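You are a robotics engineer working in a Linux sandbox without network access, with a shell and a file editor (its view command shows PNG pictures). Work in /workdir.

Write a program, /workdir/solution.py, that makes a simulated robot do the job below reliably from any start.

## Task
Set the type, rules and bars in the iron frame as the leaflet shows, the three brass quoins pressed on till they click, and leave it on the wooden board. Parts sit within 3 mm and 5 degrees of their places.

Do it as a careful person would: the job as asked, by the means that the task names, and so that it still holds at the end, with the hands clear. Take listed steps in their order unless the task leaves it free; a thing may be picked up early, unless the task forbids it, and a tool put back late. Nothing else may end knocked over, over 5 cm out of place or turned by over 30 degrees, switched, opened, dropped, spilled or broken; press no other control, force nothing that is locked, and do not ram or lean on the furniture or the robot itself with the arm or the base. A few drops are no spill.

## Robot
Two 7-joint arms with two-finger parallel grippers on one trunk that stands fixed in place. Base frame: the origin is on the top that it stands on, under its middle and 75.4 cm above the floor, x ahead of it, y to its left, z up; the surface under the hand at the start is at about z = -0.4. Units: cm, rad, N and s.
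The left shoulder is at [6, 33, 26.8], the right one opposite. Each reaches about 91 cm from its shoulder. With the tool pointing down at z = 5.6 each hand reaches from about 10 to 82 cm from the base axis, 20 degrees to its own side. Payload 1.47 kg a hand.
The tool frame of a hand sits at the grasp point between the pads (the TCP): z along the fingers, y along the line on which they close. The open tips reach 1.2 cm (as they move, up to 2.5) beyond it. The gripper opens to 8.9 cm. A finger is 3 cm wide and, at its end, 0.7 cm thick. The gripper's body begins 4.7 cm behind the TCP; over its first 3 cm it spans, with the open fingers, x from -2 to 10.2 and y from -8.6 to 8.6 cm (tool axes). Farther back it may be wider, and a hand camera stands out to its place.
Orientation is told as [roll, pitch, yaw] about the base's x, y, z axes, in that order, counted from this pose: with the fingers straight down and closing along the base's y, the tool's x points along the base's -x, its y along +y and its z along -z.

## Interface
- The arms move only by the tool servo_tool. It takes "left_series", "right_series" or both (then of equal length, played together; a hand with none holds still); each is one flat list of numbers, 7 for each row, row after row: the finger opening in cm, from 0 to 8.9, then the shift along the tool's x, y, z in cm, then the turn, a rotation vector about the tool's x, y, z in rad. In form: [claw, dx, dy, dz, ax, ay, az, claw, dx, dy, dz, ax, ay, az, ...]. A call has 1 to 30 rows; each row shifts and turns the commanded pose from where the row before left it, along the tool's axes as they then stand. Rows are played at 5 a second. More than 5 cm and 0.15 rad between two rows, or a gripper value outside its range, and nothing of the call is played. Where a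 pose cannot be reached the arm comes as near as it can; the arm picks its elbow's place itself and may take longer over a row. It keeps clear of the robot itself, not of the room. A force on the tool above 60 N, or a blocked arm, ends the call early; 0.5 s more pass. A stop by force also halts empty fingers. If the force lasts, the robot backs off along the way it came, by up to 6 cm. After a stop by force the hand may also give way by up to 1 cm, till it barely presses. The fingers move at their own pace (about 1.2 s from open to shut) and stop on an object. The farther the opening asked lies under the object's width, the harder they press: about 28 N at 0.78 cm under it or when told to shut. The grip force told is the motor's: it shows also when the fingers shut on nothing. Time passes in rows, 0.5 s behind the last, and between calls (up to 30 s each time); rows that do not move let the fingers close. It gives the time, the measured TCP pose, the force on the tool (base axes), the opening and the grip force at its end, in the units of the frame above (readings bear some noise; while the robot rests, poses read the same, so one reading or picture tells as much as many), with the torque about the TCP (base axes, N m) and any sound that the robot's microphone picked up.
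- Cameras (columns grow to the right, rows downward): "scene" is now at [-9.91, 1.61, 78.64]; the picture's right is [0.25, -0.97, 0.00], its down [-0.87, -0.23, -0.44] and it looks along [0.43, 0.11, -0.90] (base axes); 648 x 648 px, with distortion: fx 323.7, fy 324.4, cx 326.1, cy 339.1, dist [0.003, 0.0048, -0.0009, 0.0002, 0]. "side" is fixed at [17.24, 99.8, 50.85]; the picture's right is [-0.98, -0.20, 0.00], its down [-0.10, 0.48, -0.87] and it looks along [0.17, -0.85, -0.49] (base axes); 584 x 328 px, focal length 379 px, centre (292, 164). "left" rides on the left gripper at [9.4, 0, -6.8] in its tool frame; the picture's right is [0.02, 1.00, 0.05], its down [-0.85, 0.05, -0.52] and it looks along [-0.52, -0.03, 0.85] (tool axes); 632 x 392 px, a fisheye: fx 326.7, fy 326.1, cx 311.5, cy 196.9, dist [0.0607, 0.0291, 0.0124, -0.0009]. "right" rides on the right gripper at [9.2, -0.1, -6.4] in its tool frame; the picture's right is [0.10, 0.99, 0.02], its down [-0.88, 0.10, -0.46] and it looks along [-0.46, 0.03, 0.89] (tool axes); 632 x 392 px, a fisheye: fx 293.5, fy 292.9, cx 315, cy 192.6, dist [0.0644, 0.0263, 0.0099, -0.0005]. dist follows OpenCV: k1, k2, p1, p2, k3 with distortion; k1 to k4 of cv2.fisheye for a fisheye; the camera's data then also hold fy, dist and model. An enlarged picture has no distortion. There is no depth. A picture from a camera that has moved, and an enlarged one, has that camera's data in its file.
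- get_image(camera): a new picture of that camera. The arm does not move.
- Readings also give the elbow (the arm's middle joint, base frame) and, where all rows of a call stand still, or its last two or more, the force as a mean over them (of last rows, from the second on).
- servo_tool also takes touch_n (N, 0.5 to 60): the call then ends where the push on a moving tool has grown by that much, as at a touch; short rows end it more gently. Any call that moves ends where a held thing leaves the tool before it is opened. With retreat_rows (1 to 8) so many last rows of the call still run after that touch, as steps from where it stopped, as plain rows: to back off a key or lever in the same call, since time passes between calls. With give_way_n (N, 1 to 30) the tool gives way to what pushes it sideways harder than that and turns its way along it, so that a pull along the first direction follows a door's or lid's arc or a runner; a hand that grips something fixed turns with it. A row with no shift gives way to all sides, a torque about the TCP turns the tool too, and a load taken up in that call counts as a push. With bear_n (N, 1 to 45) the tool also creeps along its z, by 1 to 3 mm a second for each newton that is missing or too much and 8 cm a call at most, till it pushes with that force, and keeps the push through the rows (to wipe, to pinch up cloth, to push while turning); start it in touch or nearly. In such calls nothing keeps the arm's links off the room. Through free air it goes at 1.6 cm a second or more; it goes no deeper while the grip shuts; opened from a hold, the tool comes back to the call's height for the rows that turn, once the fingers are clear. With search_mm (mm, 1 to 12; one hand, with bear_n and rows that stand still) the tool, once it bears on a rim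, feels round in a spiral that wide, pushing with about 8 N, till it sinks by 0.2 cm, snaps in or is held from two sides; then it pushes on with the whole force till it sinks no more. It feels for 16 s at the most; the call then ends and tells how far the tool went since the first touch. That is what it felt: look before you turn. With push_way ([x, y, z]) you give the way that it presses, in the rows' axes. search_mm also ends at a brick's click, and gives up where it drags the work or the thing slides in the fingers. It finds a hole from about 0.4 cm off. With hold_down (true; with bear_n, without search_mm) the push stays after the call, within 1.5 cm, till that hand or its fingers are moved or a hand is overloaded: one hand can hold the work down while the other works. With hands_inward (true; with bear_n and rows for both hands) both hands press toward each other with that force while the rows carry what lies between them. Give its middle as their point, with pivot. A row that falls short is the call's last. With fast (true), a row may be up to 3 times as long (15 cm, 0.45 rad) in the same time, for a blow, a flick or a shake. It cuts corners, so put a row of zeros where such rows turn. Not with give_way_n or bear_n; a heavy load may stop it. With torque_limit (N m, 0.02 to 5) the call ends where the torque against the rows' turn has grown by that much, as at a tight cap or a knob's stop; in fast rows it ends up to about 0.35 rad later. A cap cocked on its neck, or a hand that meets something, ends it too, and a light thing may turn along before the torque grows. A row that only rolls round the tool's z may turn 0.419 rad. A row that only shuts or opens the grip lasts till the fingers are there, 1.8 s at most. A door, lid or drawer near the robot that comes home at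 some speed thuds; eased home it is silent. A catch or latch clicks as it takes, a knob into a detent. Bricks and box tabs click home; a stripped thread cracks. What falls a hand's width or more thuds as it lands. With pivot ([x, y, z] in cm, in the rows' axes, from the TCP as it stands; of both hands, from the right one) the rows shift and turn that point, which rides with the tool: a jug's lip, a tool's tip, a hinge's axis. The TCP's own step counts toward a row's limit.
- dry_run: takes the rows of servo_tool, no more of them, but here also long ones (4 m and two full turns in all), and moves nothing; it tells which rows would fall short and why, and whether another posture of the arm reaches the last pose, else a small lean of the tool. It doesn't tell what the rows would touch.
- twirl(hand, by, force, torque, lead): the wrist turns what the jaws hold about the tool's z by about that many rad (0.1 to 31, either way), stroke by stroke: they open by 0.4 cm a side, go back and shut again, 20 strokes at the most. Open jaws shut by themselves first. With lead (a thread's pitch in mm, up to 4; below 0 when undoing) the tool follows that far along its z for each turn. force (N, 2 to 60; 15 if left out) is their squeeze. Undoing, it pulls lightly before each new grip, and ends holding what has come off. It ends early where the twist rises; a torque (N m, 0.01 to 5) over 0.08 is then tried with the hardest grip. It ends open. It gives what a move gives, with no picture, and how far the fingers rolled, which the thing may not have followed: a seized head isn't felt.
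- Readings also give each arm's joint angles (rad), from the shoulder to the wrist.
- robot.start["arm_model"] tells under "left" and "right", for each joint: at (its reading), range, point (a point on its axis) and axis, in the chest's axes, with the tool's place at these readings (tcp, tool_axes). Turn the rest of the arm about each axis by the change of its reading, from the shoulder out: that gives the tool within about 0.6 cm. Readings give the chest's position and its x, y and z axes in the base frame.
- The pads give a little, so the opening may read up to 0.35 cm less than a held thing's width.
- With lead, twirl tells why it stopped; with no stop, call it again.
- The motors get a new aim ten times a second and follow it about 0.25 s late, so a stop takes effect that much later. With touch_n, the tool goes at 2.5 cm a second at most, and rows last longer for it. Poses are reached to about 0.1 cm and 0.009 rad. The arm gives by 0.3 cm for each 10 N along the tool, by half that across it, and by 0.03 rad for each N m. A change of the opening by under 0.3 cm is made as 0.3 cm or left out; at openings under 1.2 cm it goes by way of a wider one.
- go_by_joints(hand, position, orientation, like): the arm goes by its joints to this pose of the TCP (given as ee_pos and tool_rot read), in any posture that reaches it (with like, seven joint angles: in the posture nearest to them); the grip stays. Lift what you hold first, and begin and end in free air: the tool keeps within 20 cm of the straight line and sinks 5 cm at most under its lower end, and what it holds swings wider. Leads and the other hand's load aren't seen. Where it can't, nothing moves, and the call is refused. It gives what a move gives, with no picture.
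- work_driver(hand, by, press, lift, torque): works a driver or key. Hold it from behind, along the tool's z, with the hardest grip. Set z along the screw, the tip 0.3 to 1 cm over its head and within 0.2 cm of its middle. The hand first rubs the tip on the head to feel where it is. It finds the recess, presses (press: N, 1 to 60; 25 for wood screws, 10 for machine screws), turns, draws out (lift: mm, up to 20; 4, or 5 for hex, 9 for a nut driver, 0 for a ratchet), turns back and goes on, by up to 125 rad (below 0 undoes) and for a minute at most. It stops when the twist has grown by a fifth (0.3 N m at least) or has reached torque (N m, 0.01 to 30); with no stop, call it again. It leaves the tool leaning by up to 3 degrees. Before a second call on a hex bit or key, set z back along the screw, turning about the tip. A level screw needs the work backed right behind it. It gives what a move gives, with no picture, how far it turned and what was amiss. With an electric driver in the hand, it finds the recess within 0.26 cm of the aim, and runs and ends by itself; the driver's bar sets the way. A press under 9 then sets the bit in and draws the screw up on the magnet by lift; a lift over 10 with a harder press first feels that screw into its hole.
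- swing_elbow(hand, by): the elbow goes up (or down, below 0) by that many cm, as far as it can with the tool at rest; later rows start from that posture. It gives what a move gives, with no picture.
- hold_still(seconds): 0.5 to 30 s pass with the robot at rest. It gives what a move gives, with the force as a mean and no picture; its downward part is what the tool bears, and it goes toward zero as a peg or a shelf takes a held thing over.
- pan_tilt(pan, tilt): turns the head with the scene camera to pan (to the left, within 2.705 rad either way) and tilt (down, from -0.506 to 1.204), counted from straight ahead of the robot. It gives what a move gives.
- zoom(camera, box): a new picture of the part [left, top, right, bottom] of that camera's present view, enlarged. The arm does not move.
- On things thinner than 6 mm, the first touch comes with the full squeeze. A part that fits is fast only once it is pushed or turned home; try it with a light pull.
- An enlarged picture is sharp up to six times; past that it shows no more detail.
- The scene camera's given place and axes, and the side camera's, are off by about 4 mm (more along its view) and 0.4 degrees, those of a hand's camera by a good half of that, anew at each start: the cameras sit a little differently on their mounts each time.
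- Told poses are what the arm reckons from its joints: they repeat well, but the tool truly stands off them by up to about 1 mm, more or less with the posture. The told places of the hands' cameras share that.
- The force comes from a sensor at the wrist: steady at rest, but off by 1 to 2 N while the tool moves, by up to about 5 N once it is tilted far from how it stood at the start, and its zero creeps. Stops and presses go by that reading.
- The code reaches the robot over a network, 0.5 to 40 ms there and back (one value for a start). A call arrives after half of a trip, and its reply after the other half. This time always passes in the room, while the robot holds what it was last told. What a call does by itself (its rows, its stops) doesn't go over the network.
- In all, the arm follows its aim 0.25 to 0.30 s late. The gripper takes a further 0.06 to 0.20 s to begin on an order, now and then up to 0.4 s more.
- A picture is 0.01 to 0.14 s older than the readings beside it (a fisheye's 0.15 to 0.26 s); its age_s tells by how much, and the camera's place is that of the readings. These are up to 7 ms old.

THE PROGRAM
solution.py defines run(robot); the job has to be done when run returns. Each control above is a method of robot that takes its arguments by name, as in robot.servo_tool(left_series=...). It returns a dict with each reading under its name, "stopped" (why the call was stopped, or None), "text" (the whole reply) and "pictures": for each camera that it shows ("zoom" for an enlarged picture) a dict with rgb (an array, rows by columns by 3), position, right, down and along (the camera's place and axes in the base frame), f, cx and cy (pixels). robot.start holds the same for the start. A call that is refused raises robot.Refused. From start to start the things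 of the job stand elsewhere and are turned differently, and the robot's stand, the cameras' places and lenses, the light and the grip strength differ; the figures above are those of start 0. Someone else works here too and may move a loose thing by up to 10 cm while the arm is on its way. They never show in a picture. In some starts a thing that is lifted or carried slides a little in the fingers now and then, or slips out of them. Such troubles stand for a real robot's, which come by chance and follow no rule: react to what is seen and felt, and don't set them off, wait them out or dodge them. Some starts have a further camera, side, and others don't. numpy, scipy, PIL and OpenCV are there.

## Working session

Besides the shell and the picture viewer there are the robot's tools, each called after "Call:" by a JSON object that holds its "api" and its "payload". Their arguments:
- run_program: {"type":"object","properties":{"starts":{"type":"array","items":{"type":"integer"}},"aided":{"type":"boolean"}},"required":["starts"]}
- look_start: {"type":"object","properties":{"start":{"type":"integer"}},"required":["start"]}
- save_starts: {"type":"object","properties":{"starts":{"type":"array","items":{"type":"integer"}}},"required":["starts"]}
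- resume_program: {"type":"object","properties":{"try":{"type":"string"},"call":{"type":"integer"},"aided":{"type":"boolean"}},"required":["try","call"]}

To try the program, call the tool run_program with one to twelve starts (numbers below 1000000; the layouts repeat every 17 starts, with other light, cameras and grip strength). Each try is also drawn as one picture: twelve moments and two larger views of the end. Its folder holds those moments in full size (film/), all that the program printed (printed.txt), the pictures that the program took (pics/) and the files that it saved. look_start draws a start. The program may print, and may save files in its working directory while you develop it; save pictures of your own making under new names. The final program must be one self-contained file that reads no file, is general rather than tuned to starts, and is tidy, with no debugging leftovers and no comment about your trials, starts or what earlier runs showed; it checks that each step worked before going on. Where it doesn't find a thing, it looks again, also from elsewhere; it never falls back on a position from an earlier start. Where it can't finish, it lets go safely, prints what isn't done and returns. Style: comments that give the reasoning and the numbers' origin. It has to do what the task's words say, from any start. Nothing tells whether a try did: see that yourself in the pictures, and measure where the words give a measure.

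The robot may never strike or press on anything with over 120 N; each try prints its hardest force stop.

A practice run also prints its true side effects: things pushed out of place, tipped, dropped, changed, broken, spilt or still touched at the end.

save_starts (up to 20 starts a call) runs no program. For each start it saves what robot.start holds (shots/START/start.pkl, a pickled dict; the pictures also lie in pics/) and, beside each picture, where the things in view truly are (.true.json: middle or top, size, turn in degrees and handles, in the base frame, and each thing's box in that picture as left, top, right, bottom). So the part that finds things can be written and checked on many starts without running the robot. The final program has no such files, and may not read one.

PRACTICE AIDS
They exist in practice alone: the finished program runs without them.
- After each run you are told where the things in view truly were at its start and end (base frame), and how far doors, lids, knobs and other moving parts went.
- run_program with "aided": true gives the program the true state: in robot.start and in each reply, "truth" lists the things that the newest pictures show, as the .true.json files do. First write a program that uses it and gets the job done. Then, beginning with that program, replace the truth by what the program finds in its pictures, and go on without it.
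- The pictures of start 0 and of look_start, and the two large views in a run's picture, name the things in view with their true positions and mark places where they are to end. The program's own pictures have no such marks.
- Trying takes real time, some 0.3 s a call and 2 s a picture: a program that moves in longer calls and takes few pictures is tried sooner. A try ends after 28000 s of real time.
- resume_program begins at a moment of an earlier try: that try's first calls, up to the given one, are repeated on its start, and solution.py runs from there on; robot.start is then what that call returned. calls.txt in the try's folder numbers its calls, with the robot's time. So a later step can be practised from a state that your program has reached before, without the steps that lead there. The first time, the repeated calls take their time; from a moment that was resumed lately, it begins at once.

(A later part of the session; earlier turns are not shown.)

View /workdir/v/scenes0.png

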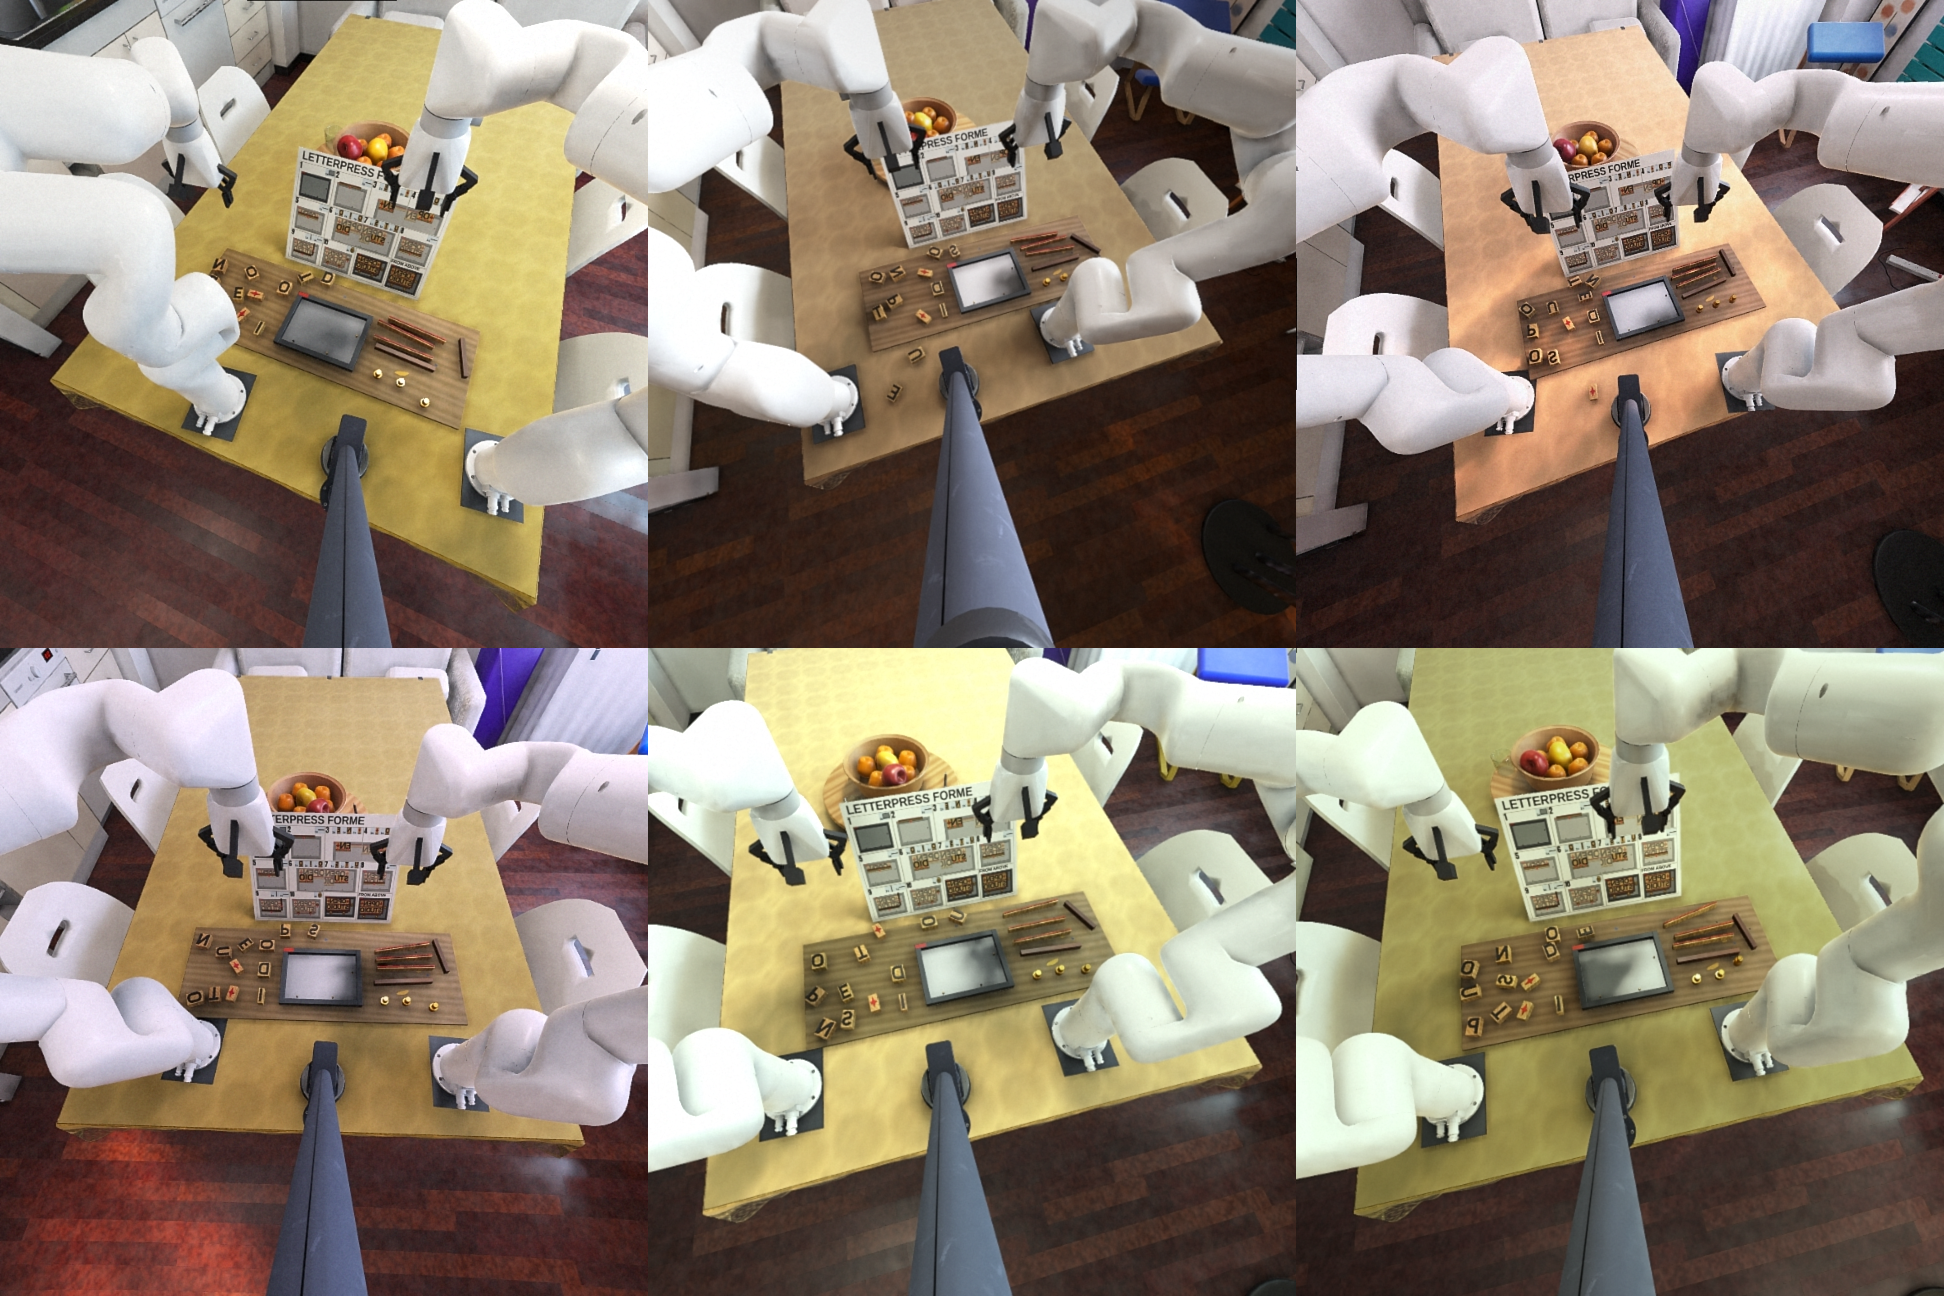

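View /workdir/v/scenes6.png

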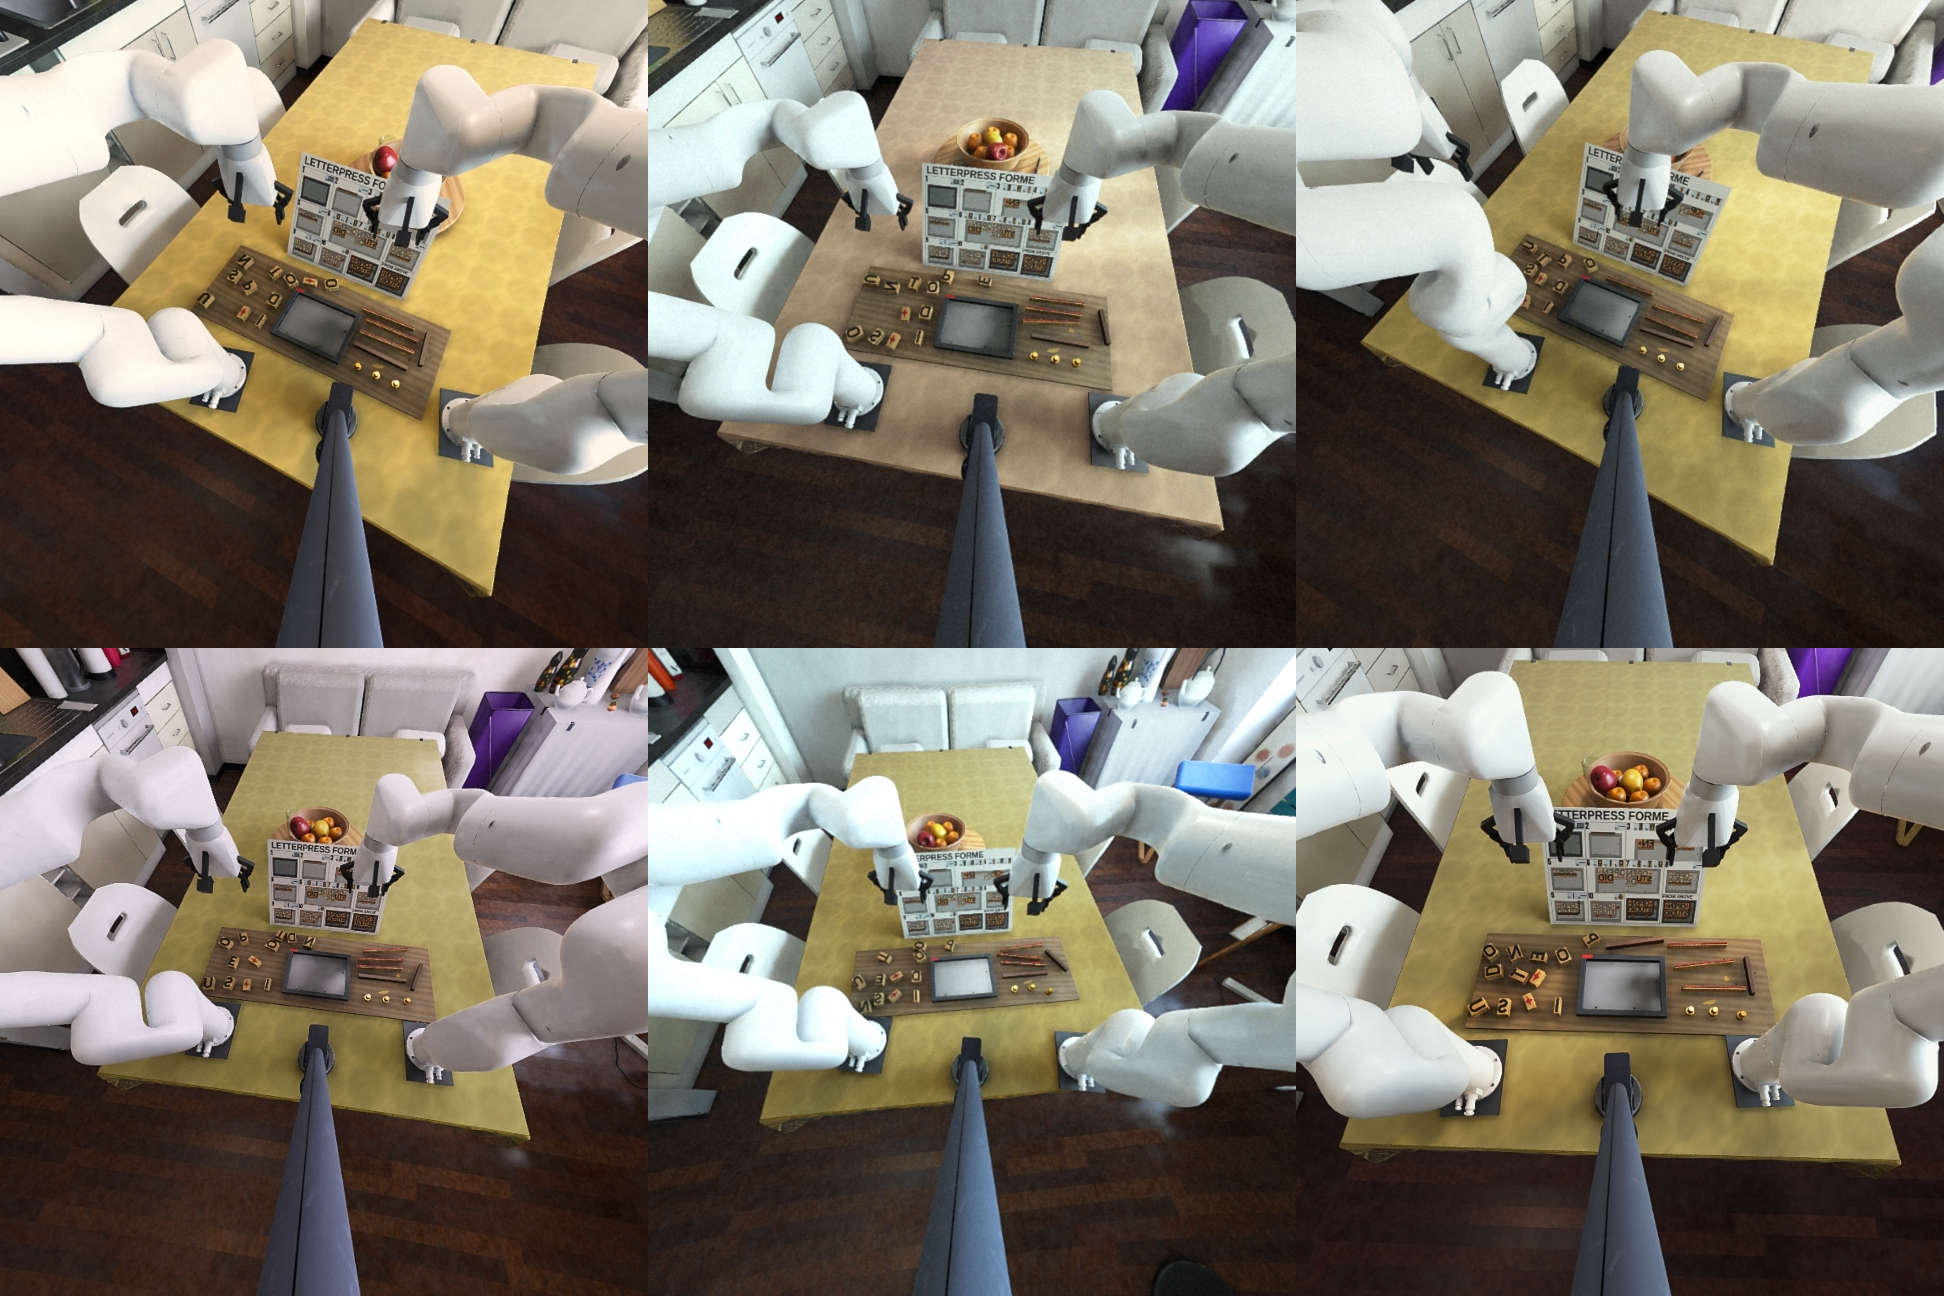

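View /workdir/v/scenes12.png

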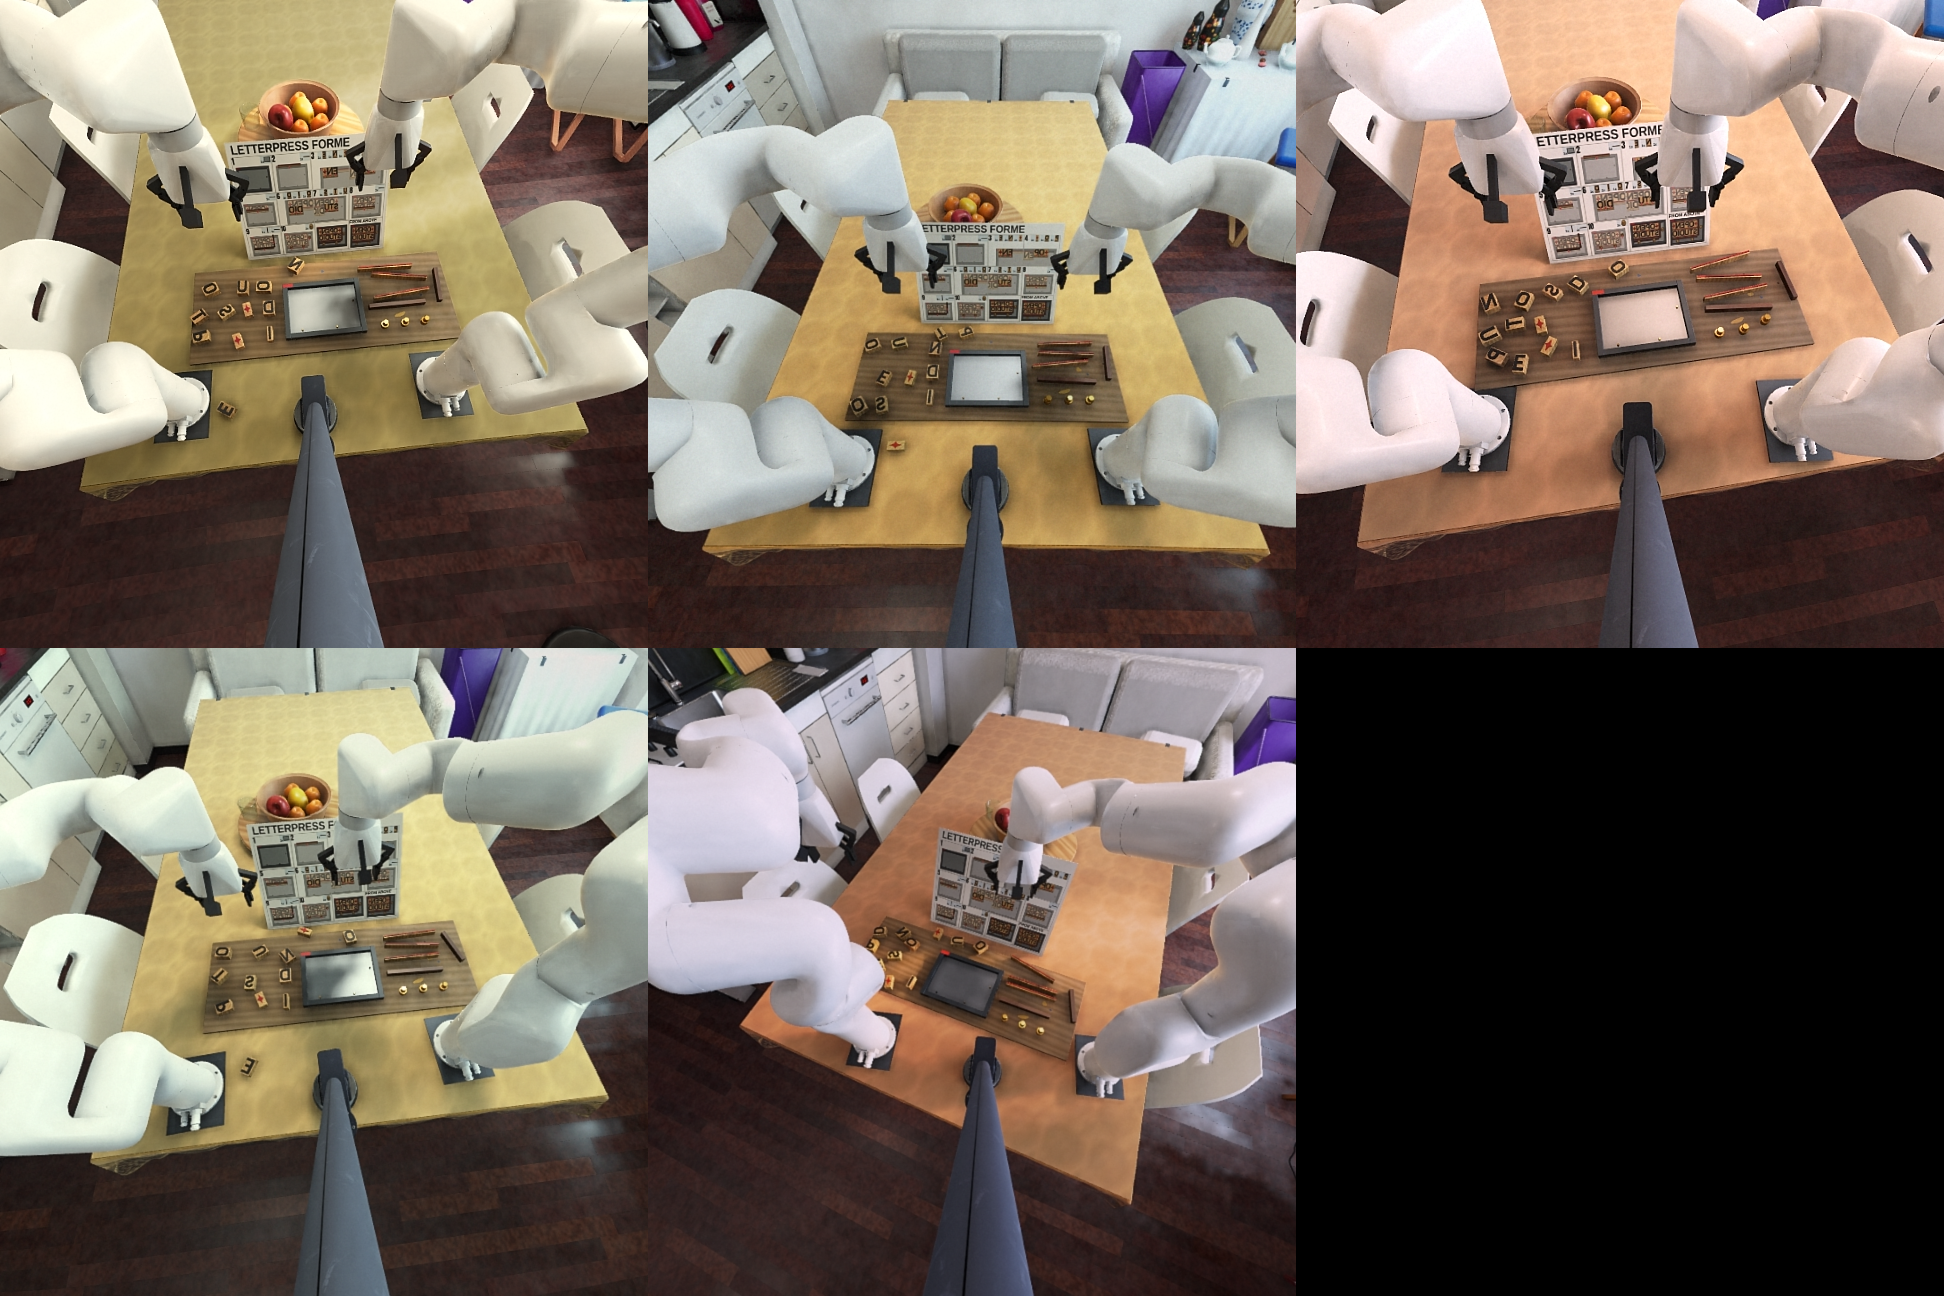

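```bash
cd /workdir; cat > solution.py <<'EOF'
import numpy as np, json, pickle
from PIL import Image
from scipy.spatial.transform import Rotation as Rot
R0=np.diag([-1.,1,-1])
def pose(r,h):
    return np.array(r[h+'_ee_pos']), Rot.from_euler('xyz',r[h+'_tool_rot']).as_matrix()@R0
def rows(p,R,p1,R1,claw,step=4.5):
    rv=Rot.from_matrix(R.T@R1).as_rotvec()
    n=max(1,int(np.ceil(np.linalg.norm(p1-p)/step)),int(np.ceil(np.linalg.norm(rv)/0.14)))
    out=[]
    for i in range(n):
        Ri=R@Rot.from_rotvec(rv*i/n).as_matrix()
        out+= [claw,*(Ri.T@(p1-p)/n),*(rv/n)]
    return [float(x) for x in out]
def proj(c,P):
    d=np.array(P)-c['position']; z=d@c['along']
    return c['cx']+c['f']*(d@c['right'])/z, c['cy']+c['f']*(d@c['down'])/z
def run(robot):
    r=robot.start
    print(json.dumps(r.get('truth')))
    fr=[t for t in r['truth'] if t['name']=='iron frame'][0] if isinstance(r['truth'],list) else [t for t in r['truth']['things'] if t['name']=='iron frame'][0]
    for h,y in (('left',55),('right',-55)):
        p,R=pose(r,h)
        r=robot.servo_tool(**{h+'_series':rows(p,R,np.array([35,y,30.]),R,8.9)})
        print(r['text']); print(r.keys(), r['pictures'].keys())
    r=robot.get_image(camera='scene')
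    c=r['pictures']['scene']
    a=np.radians(fr['yaw']); ex=np.array([np.cos(a),np.sin(a),0]); ey=np.array([-np.sin(a),np.cos(a),0]); C=np.array(fr['centre'])
    u,v=proj(c,C+ey*28+[0,0,13])
    r=robot.zoom(camera='scene',box=[u-85,v-85,u+85,v+85]); print(r['text'])
    print({k:(v.shape if hasattr(v,'shape') else v) for k,v in r['pictures']['zoom'].items()})
    for du in(-38,38):
        for dv in (-30,30):
            r=robot.zoom(camera='scene',box=[u+du-45,v+dv-45,u+du+45,v+dv+45])
    for s in(-27,0,27):
        u,v=proj(c,C+ex*s)
        r=robot.zoom(camera='scene',box=[u-58,v-58,u+58,v+58])
        print(json.dumps(r.get('truth')))
EOF
```

```text
(no output)
```

Call:
{"api": "run_program", "payload": {"starts": [14], "aided": true}}

```text
start 14: the program ran to its end; ended at 7 s after 11 calls; force stops 0; side effects: none; picture: runs/002_start14/film.png
truly, at the start (base frame, cm): iron frame middle [29.8, -1.7, 1.2], turned -83.0 degrees; wooden board top [31.7, -1.4, -0.7], turned -83.0 degrees; wooden rule middle [45.0, -22.0, 1.3], turned 107.0 degrees; star ornament middle [28.3, 21.9, 1.3], turned -74.0 degrees; wood letter n middle [34.5, 34.5, 1.3], turned 116.0 degrees; wood letter e middle [19.0, 25.6, 1.3], turned 85.0 degrees; wood letter p middle [20.8, 31.0, 1.3], turned -24.0 degrees; wood letter o middle [43.5, 3.9, 1.3], turned -140.0 degrees; star ornament middle [22.9, 19.5, 1.3], turned 65.0 degrees; wooden rule middle [40.1, -23.5, 1.3], turned 90.0 degrees; wood letter o middle [35.0, 26.5, 1.3], turned 71.0 degrees; wood letter i middle [21.8, 13.5, 1.3], turned -83.0 degrees; wood letter d middle [39.1, 13.7, 1.3], turned 144.0 degrees; wood letter u middle [26.0, 33.4, 1.3], turned -152.0 degrees; wood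 letter t middle [28.7, 27.9, 1.3], turned 11.0 degrees; wood letter s middle [37.3, 19.8, 1.3], turned -33.0 degrees
truly, at the end (base frame, cm): iron frame middle [29.8, -1.7, 1.2], turned -83.0 degrees; wooden board top [31.7, -1.4, -0.7], turned -83.0 degrees; wooden rule middle [45.0, -22.0, 1.3], turned 107.0 degrees; star ornament middle [28.3, 21.9, 1.3], turned -74.0 degrees; wood letter n middle [34.5, 34.5, 1.3], turned 116.0 degrees; wood letter e middle [19.0, 25.6, 1.3], turned 85.0 degrees; wood letter p middle [20.8, 31.0, 1.3], turned -24.0 degrees; wood letter o middle [43.5, 3.9, 1.3], turned -140.0 degrees; star ornament middle [22.9, 19.5, 1.3], turned 65.0 degrees; wooden rule middle [40.1, -23.5, 1.3], turned 90.0 degrees; wood letter o middle [35.0, 26.5, 1.3], turned 71.0 degrees; wood letter i middle [21.8, 13.5, 1.3], turned -83.0 degrees; wood letter d middle [39.1, 13.7, 1.3], turned 144.0 degrees; wood letter u middle [26.0, 33.4, 1.3], turned -152.0 degrees; wood letter t middle [28.7, 27.9, 1.3], turned 11.0 degrees; wood letter s middle [37.3, 19.8, 1.3], turned -33.0 degrees
 "tilt": 0, "foot_top_z": [0.2, 2.5]}, {"name": "wood letter u", "centre": [26.0, 33.4, 1.3], "size": [3.0, 4.2, 2.3], "yaw": -152.0, "tilt": 0, "foot_top_z": [0.2, 2.5]}, {"name": "wood letter t", "centre": [28.7, 27.9, 1.3], "size": [2.8, 4.2, 2.3], "yaw": 11.0, "tilt": 0, "foot_top_z": [0.2, 2.5]}, {"name": "wood letter s", "centre": [37.3, 19.8, 1.3], "size": [2.6, 4.2, 2.3], "yaw": -33.0, "tilt": 0, "foot_top_z": [0.2, 2.5]}]
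[{"name": "iron frame", "centre": [29.8, -1.7, 1.2], "size": [22.2, 16.9, 2.0], "yaw": -83.0, "tilt": 0, "foot_top_z": [0.2, 2.2]}, {"name": "wooden board", "top": [31.7, -1.4, -0.7], "size": [82.0, 30.0], "yaw": -83.0}, {"name": "wooden rule", "centre": [45.0, -22.0, 1.3], "size": [16.0, 0.8, 2.3], "yaw": 107.0, "tilt": 0, "foot_top_z": [0.2, 2.5]}, {"name": "star ornament", "centre": [28.3, 21.9, 1.3], "size": [2.1, 4.2, 2.3], "yaw": -74.0, "tilt": 0, "foot_top_z": [0.2, 2.5]}, {"name": "wood letter n", "centre": [34.5, 34.5, 1.3], "size": [3.3, 4.2, 2.3], "yaw": 116.0, "tilt": 0, "foot_top_z": [0.2, 2.5]}, {"name": "wood letter e", "centre": [19.0, 25.6, 1.3], "size": [2.5, 4.2, 2.3], "yaw": 85.0, "tilt": 0, "foot_top_z": [0.2, 2.5]}, {"name": "wood letter p", "centre": [20.8, 31.0, 1.3], "size": [2.8, 4.2, 2.3], "yaw": -24.0, "tilt": 0, "foot_top_z": [0.2, 2.5]}, {"name": "wood letter o", "centre": [43.5, 3.9, 1.3], "size": [3.2, 4.2, 2.3], "yaw": -140.0, "tilt": 0, "foot_top_z": [0.2, 2.5]}, {"name": "star ornament", "centre": [22.9, 19.5, 1.3], "size": [2.1, 4.2, 2.3], "yaw": 65.0, "tilt": 0, "foot_top_z": [0.2, 2.5]}, {"name": "wooden rule", "centre": [40.1, -23.5, 1.3], "size": [16.0, 0.8, 2.3], "yaw": 90.0, "tilt": 0, "foot_top_z": [0.2, 2.5]}, {"name": "wood letter o", "centre": [35.0, 26.5, 1.3], "size": [3.2, 4.2, 2.3], "yaw": 71.0, "tilt": 0, "foot_top_z": [0.2, 2.5]}, {"name": "wood letter i", "centre": [21.8, 13.5, 1.3], "size": [1.4, 4.2, 2.3], "yaw": -83.0, "tilt": 0, "foot_top_z": [0.2, 2.5]}, {"name": "wood letter d", "centre": [39.1, 13.7, 1.3], "size": [3.1, 4.2, 2.3], "yaw": 144.0, "tilt": 0, "foot_top_z": [0.2, 2.5]}, {"name": "wood letter u", "centre": [26.0, 33.4, 1.3], "size": [3.0, 4.2, 2.3], "yaw": -152.0, "tilt": 0, "foot_top_z": [0.2, 2.5]},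 {"name": "wood letter t", "centre": [28.7, 27.9, 1.3], "size": [2.8, 4.2, 2.3], "yaw": 11.0, "tilt": 0, "foot_top_z": [0.2, 2.5]}, {"name": "wood letter s", "centre": [37.3, 19.8, 1.3], "size": [2.6, 4.2, 2.3], "yaw": -33.0, "tilt": 0, "foot_top_z": [0.2, 2.5]}]
```

```bash
cd /workdir; ls runs runs/002_start14 runs/002_start14/pics; cat runs/002_start14/calls.txt | cut -c1-200; grep -v '^\[{' runs/002_start14/printed.txt | cut -c1-600
```

```text
runs:
002_start14

runs/002_start14:
calls.txt
film
film.png
pics
printed.txt
solution.py

runs/002_start14/pics:
000_left.json
000_left.png
000_right.json
000_right.png
000_scene.json
000_scene.png
000_side.json
000_side.png
004_scene.json
004_scene.png
005_zoom.json
005_zoom.png
006_zoom.json
006_zoom.png
007_zoom.json
007_zoom.png
008_zoom.json
008_zoom.png
009_zoom.json
009_zoom.png
010_zoom.json
010_zoom.png
011_zoom.json
011_zoom.png
012_zoom.json
012_zoom.png
1 3.2 s servo_tool
2 6.7 s servo_tool
3 6.7 s get_image
4 6.7 s zoom
5 6.7 s zoom
6 6.7 s zoom
7 6.7 s zoom
8 6.8 s zoom
9 6.8 s zoom
10 6.8 s zoom
11 6.8 s zoom
clock: 3.2
left_ee_pos: [34.98, 54.98, 30.01]
left_tool_rot: [0.002, 0.0, 0.0]
left_wrist_force: [0.1, -0.4, 0.2]
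left_ft_torque: [0.06, 0.02, 0.0]
left_grip_width: 8.89
left_gripper_force: 0.0
left_joint angles: [0.941, -1.122, -0.944, 2.135, -0.845, 1.789, -2.979]
left_elbow: [-5.3, 55.73, 42.3]
right_ee_pos: [38.09, -9.18, 30.61]
right_tool_rot: [0.0, -0.001, 0.0]
right_wrist_force: [0.1, -0.1, 0.0]
right_ft_torque: [0.01, 0.01, 0.0]
right_grip_width: 8.89
right_gripper_force: 0.1
right_joint angles: [0.85, -0.274, -0.185, 2.094, -0.052, 1.318, -2.457]
right_elbow: [4.8, -35.91, 56.41]
left joints allow a turn about the tool's z of: [0.524, -6.283]
chest position: [0.0, -0.01, 26.82]
chest axes: [[1.0, 0.0, 0.0], [0.0, 1.0, 0.0], [0.0, 0.0, 1.0]]
head pan, tilt: [-0.031, 1.114]
dict_keys(['stopped', 'text', 'clock', 'left_ee_pos', 'left_tool_rot', 'left_wrist_force', 'left_ft_torque', 'left_grip_width', 'left_gripper_force', 'left_joint angles', 'left_elbow', 'right_ee_pos', 'right_tool_rot', 'right_wrist_force', 'right_ft_torque', 'right_grip_width', 'right_gripper_force', 'right_joint angles', 'right_elbow', "left joints allow a turn about the tool's z of", 'chest position', 'chest axes', 'head pan, tilt', 'truth', 'pictures']) dict_keys([])
clock: 6.7
left_ee_pos: [34.99, 54.98, 30.01]
left_tool_rot: [0.002, 0.0, 0.0]
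left_wrist_force: [0.1, 0.2, -0.1]
left_ft_torque: [-0.02, 0.01, 0.0]
left_grip_width: 8.89
left_gripper_force: 0.0
left_joint angles: [0.941, -1.122, -0.944, 2.135, -0.845, 1.787, -2.979]
left_elbow: [-5.3, 55.73, 42.3]
right_ee_pos: [35.09, -54.99, 30.07]
right_tool_rot: [-0.002, 0.0, 0.0]
right_wrist_force: [0.0, 0.1, 0.1]
right_ft_torque: [-0.02, 0.0, 0.0]
right_grip_width: 8.89
right_gripper_force: 0.0
right_joint angles: [0.956, -1.134, -0.942, 2.129, -0.853, 1.801, -2.967]
right_elbow: [-5.11, -56.09, 42.01]
right joints allow a turn about the tool's z of: [6.283, -0.524]
chest position: [0.0, -0.01, 26.82]
chest axes: [[1.0, 0.0, 0.0], [0.0, 1.0, 0.0], [0.0, 0.0, 1.0]]
head pan, tilt: [-0.031, 1.114]
dict_keys(['stopped', 'text', 'clock', 'left_ee_pos', 'left_tool_rot', 'left_wrist_force', 'left_ft_torque', 'left_grip_width', 'left_gripper_force', 'left_joint angles', 'left_elbow', 'right_ee_pos', 'right_tool_rot', 'right_wrist_force', 'right_ft_torque', 'right_grip_width', 'right_gripper_force', 'right_joint angles', 'right_elbow', "right joints allow a turn about the tool's z of", 'chest position', 'chest axes', 'head pan, tilt', 'truth', 'pictures']) dict_keys([])
3.78 times; it has an f, cx and cy of its own
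{'position': (3,), 'right': (3,), 'down': (3,), 'along': (3,), 'f': 1395.8, 'cx': 387.7, 'cy': 834.7, 'age_s': 0.037, 'rgb': (648, 648, 3)}
```

View /workdir/runs/002_start14/pics/005_zoom.png

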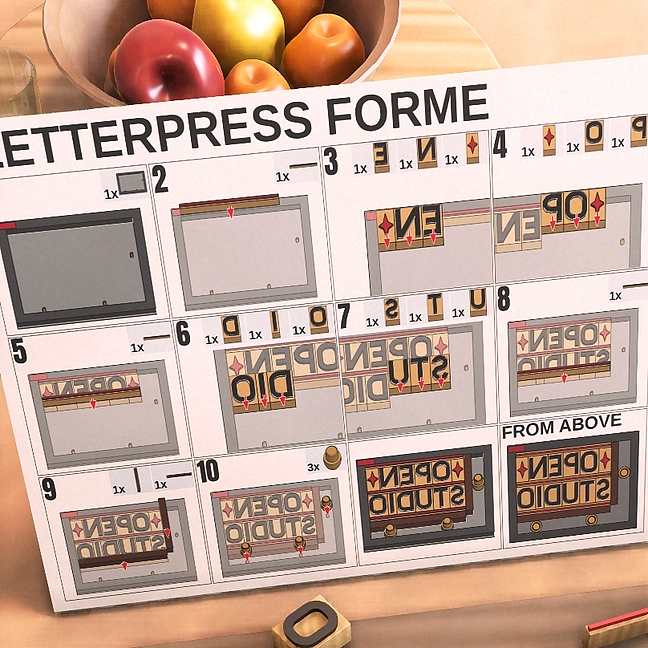

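```bash
cd /workdir; cat > mont.py <<'EOF'
import sys
from PIL import Image
def mont(files,out,cols,scale=1):
    ims=[Image.open(f).convert('RGB') if isinstance(f,str) else Image.fromarray(f) for f in files]
    w=max(i.width for i in ims);h=max(i.height for i in ims)
    rows=(len(ims)+cols-1)//cols
    W=Image.new('RGB',(w*cols,h*rows))
    for k,i in enumerate(ims): W.paste(i,(w*(k%cols),h*(k//cols)))
    if scale!=1: W=W.resize((int(W.width*scale),int(W.height*scale)),Image.LANCZOS)
    W.save(out)
if __name__=='__main__':
    mont(sys.argv[4:],sys.argv[1],int(sys.argv[2]),float(sys.argv[3]))
EOF
P=runs/002_start14/pics; python3 mont.py v/a.png 2 1 $P/006_zoom.png $P/008_zoom.png $P/007_zoom.png $P/009_zoom.png;  python3 mont.py v/b.png 3 1 $P/01[012]_zoom.png; cat $P/010_zoom.json
```

```text
{"position": [-9.73, -0.19, 78.62], "right": [-0.0315, -0.9995, 0.0], "down": [-0.8965, 0.0282, -0.4422], "along": [0.442, -0.0139, -0.8969], "f": 2056.2, "cx": 963.4, "cy": 263.6, "age_s": 0.027}
```

View /workdir/v/a.png

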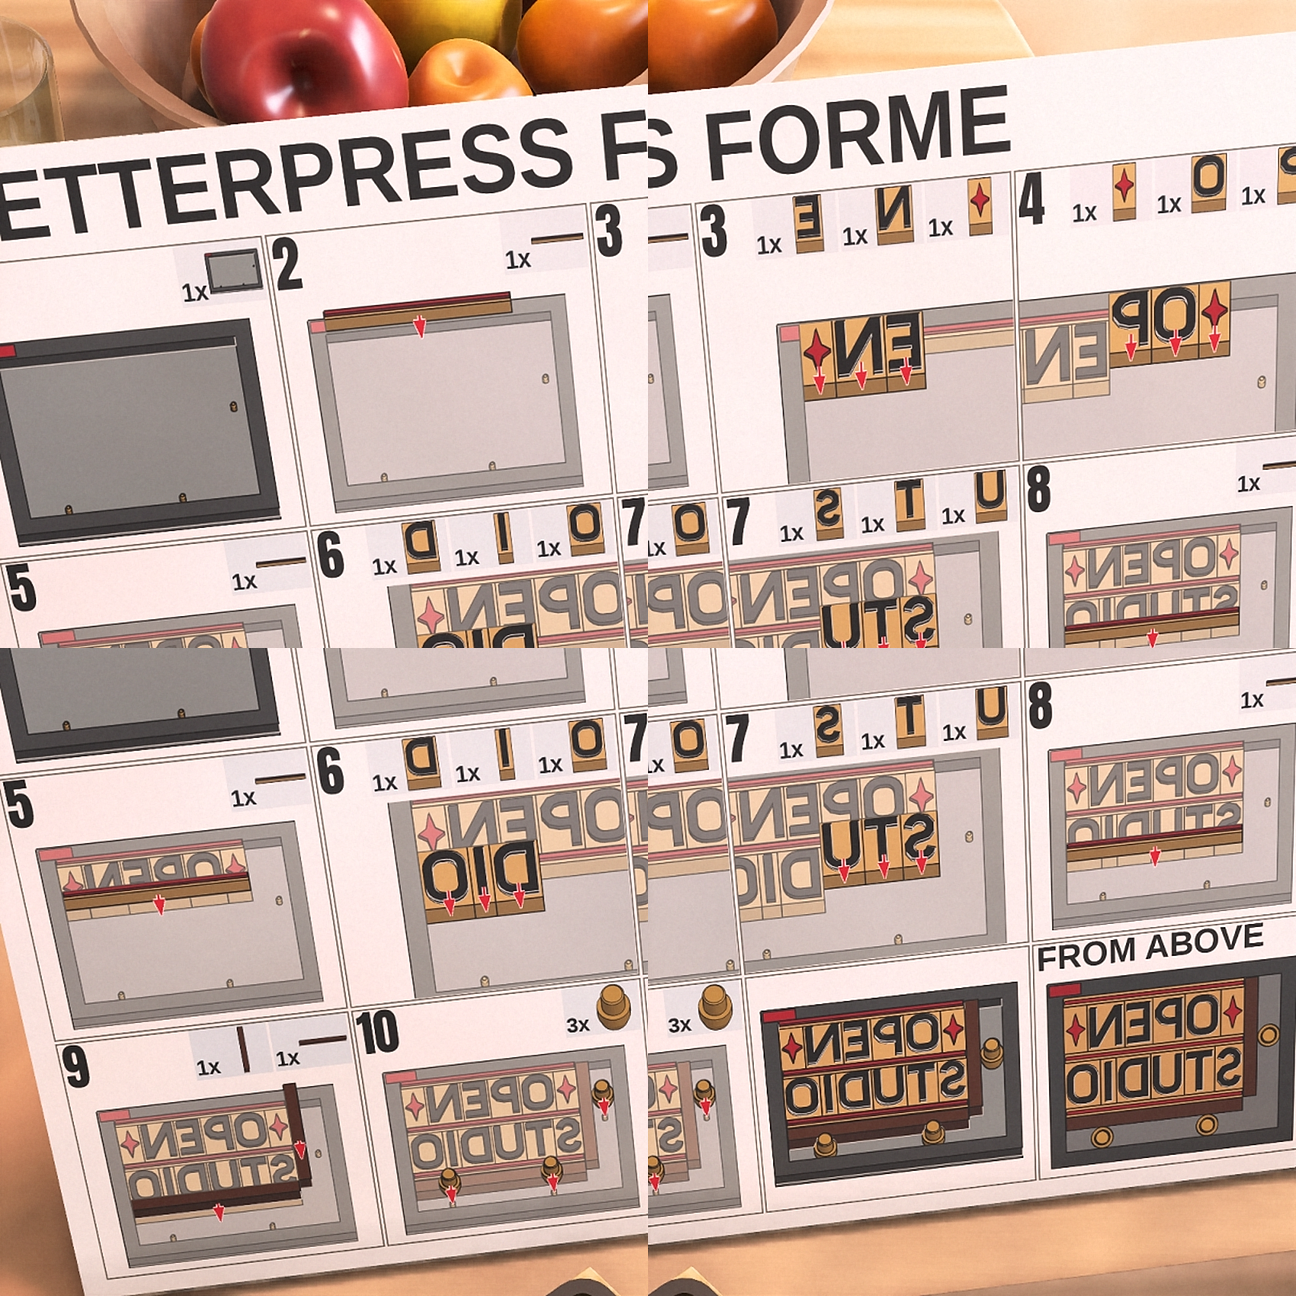

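View /workdir/v/b.png

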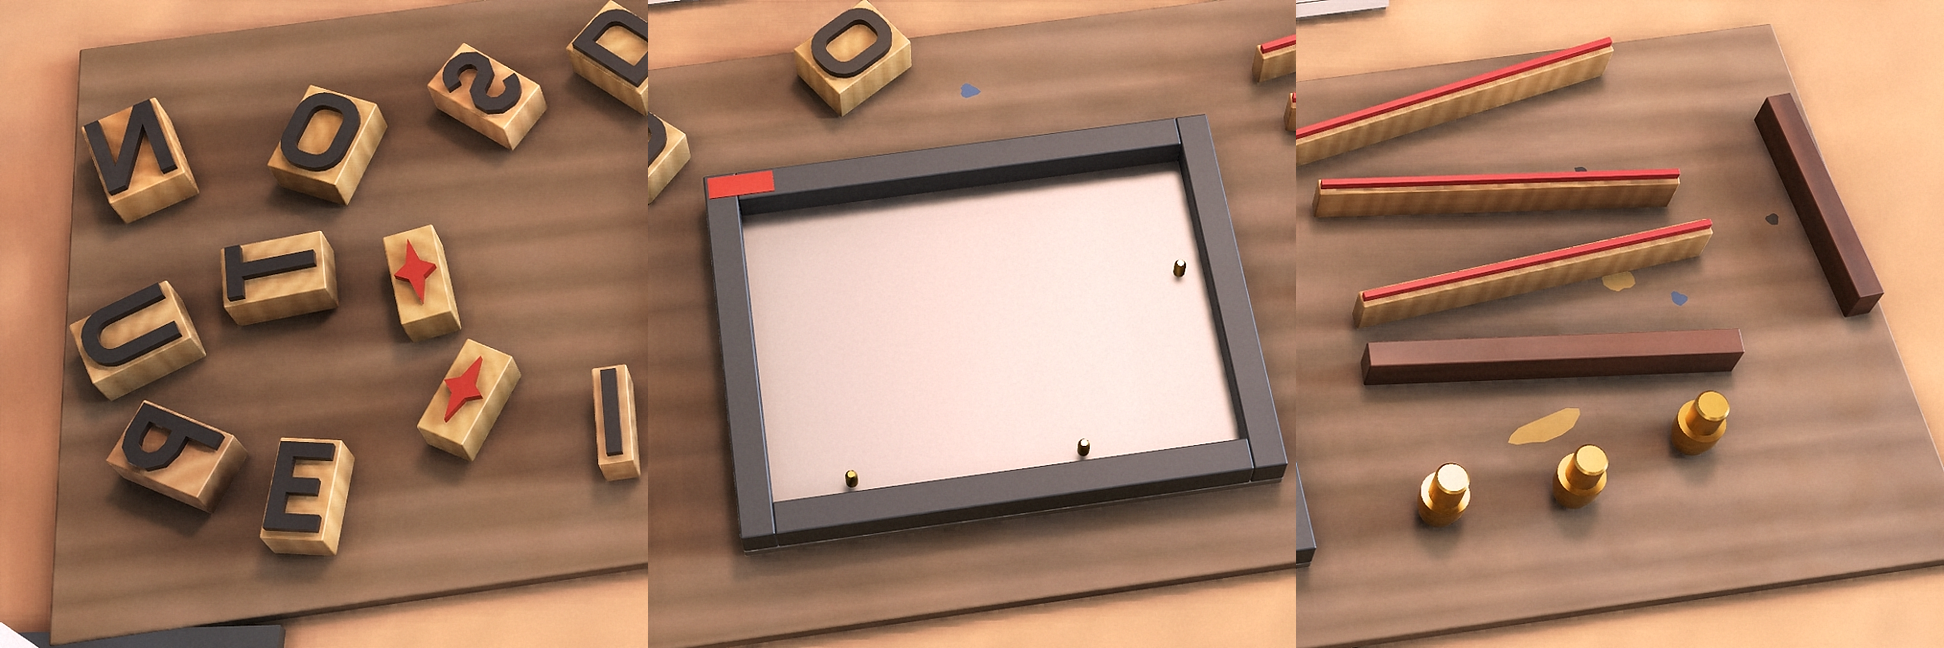

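Call:
{"api": "save_starts", "payload": {"starts": [17,34,51,18,35,19,23,25,29,30,32,33,1000,2001,30002,400003,55555,77777,88888,99999]}}

```text
shots/17: start.pkl, pics/000_scene.true.json, pics/000_right.true.json, pics/000_left.true.json, pics/000_side.true.json
shots/34: start.pkl, pics/000_scene.true.json, pics/000_right.true.json, pics/000_left.true.json, pics/000_side.true.json
shots/51: start.pkl, pics/000_scene.true.json, pics/000_right.true.json, pics/000_left.true.json, pics/000_side.true.json
shots/18: start.pkl, pics/000_scene.true.json, pics/000_right.true.json, pics/000_left.true.json, pics/000_side.true.json
shots/35: start.pkl, pics/000_scene.true.json, pics/000_right.true.json, pics/000_left.true.json, pics/000_side.true.json
shots/19: start.pkl, pics/000_scene.true.json, pics/000_right.true.json, pics/000_left.true.json, pics/000_side.true.json
shots/23: start.pkl, pics/000_scene.true.json, pics/000_right.true.json, pics/000_left.true.json, pics/000_side.true.json
shots/25: start.pkl, pics/000_scene.true.json, pics/000_right.true.json, pics/000_left.true.json, pics/000_side.true.json
shots/29: start.pkl, pics/000_scene.true.json, pics/000_right.true.json, pics/000_left.true.json, pics/000_side.true.json
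shots/30: start.pkl, pics/000_scene.true.json, pics/000_right.true.json, pics/000_left.true.json, pics/000_side.true.json
shots/32: start.pkl, pics/000_scene.true.json, pics/000_right.true.json, pics/000_left.true.json, pics/000_side.true.json
shots/33: start.pkl, pics/000_scene.true.json, pics/000_right.true.json, pics/000_left.true.json, pics/000_side.true.json
shots/1000: start.pkl, pics/000_scene.true.json, pics/000_right.true.json, pics/000_left.true.json, pics/000_side.true.json
shots/2001: start.pkl, pics/000_scene.true.json, pics/000_right.true.json, pics/000_left.true.json, pics/000_side.true.json
shots/30002: start.pkl, pics/000_scene.true.json, pics/000_right.true.json, pics/000_left.true.json, pics/000_side.true.json
shots/400003: start.pkl, pics/000_scene.true.json, pics/000_right.true.json, pics/000_left.true.json, pics/000_side.true.json
shots/55555: start.pkl, pics/000_scene.true.json, pics/000_right.true.json, pics/000_left.true.json, pics/000_side.true.json
shots/77777: start.pkl, pics/000_scene.true.json, pics/000_right.true.json, pics/000_left.true.json, pics/000_side.true.json
shots/88888: start.pkl, pics/000_scene.true.json, pics/000_right.true.json, pics/000_left.true.json, pics/000_side.true.json
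shots/99999: start.pkl, pics/000_scene.true.json, pics/000_right.true.json, pics/000_left.true.json, pics/000_side.true.json
```

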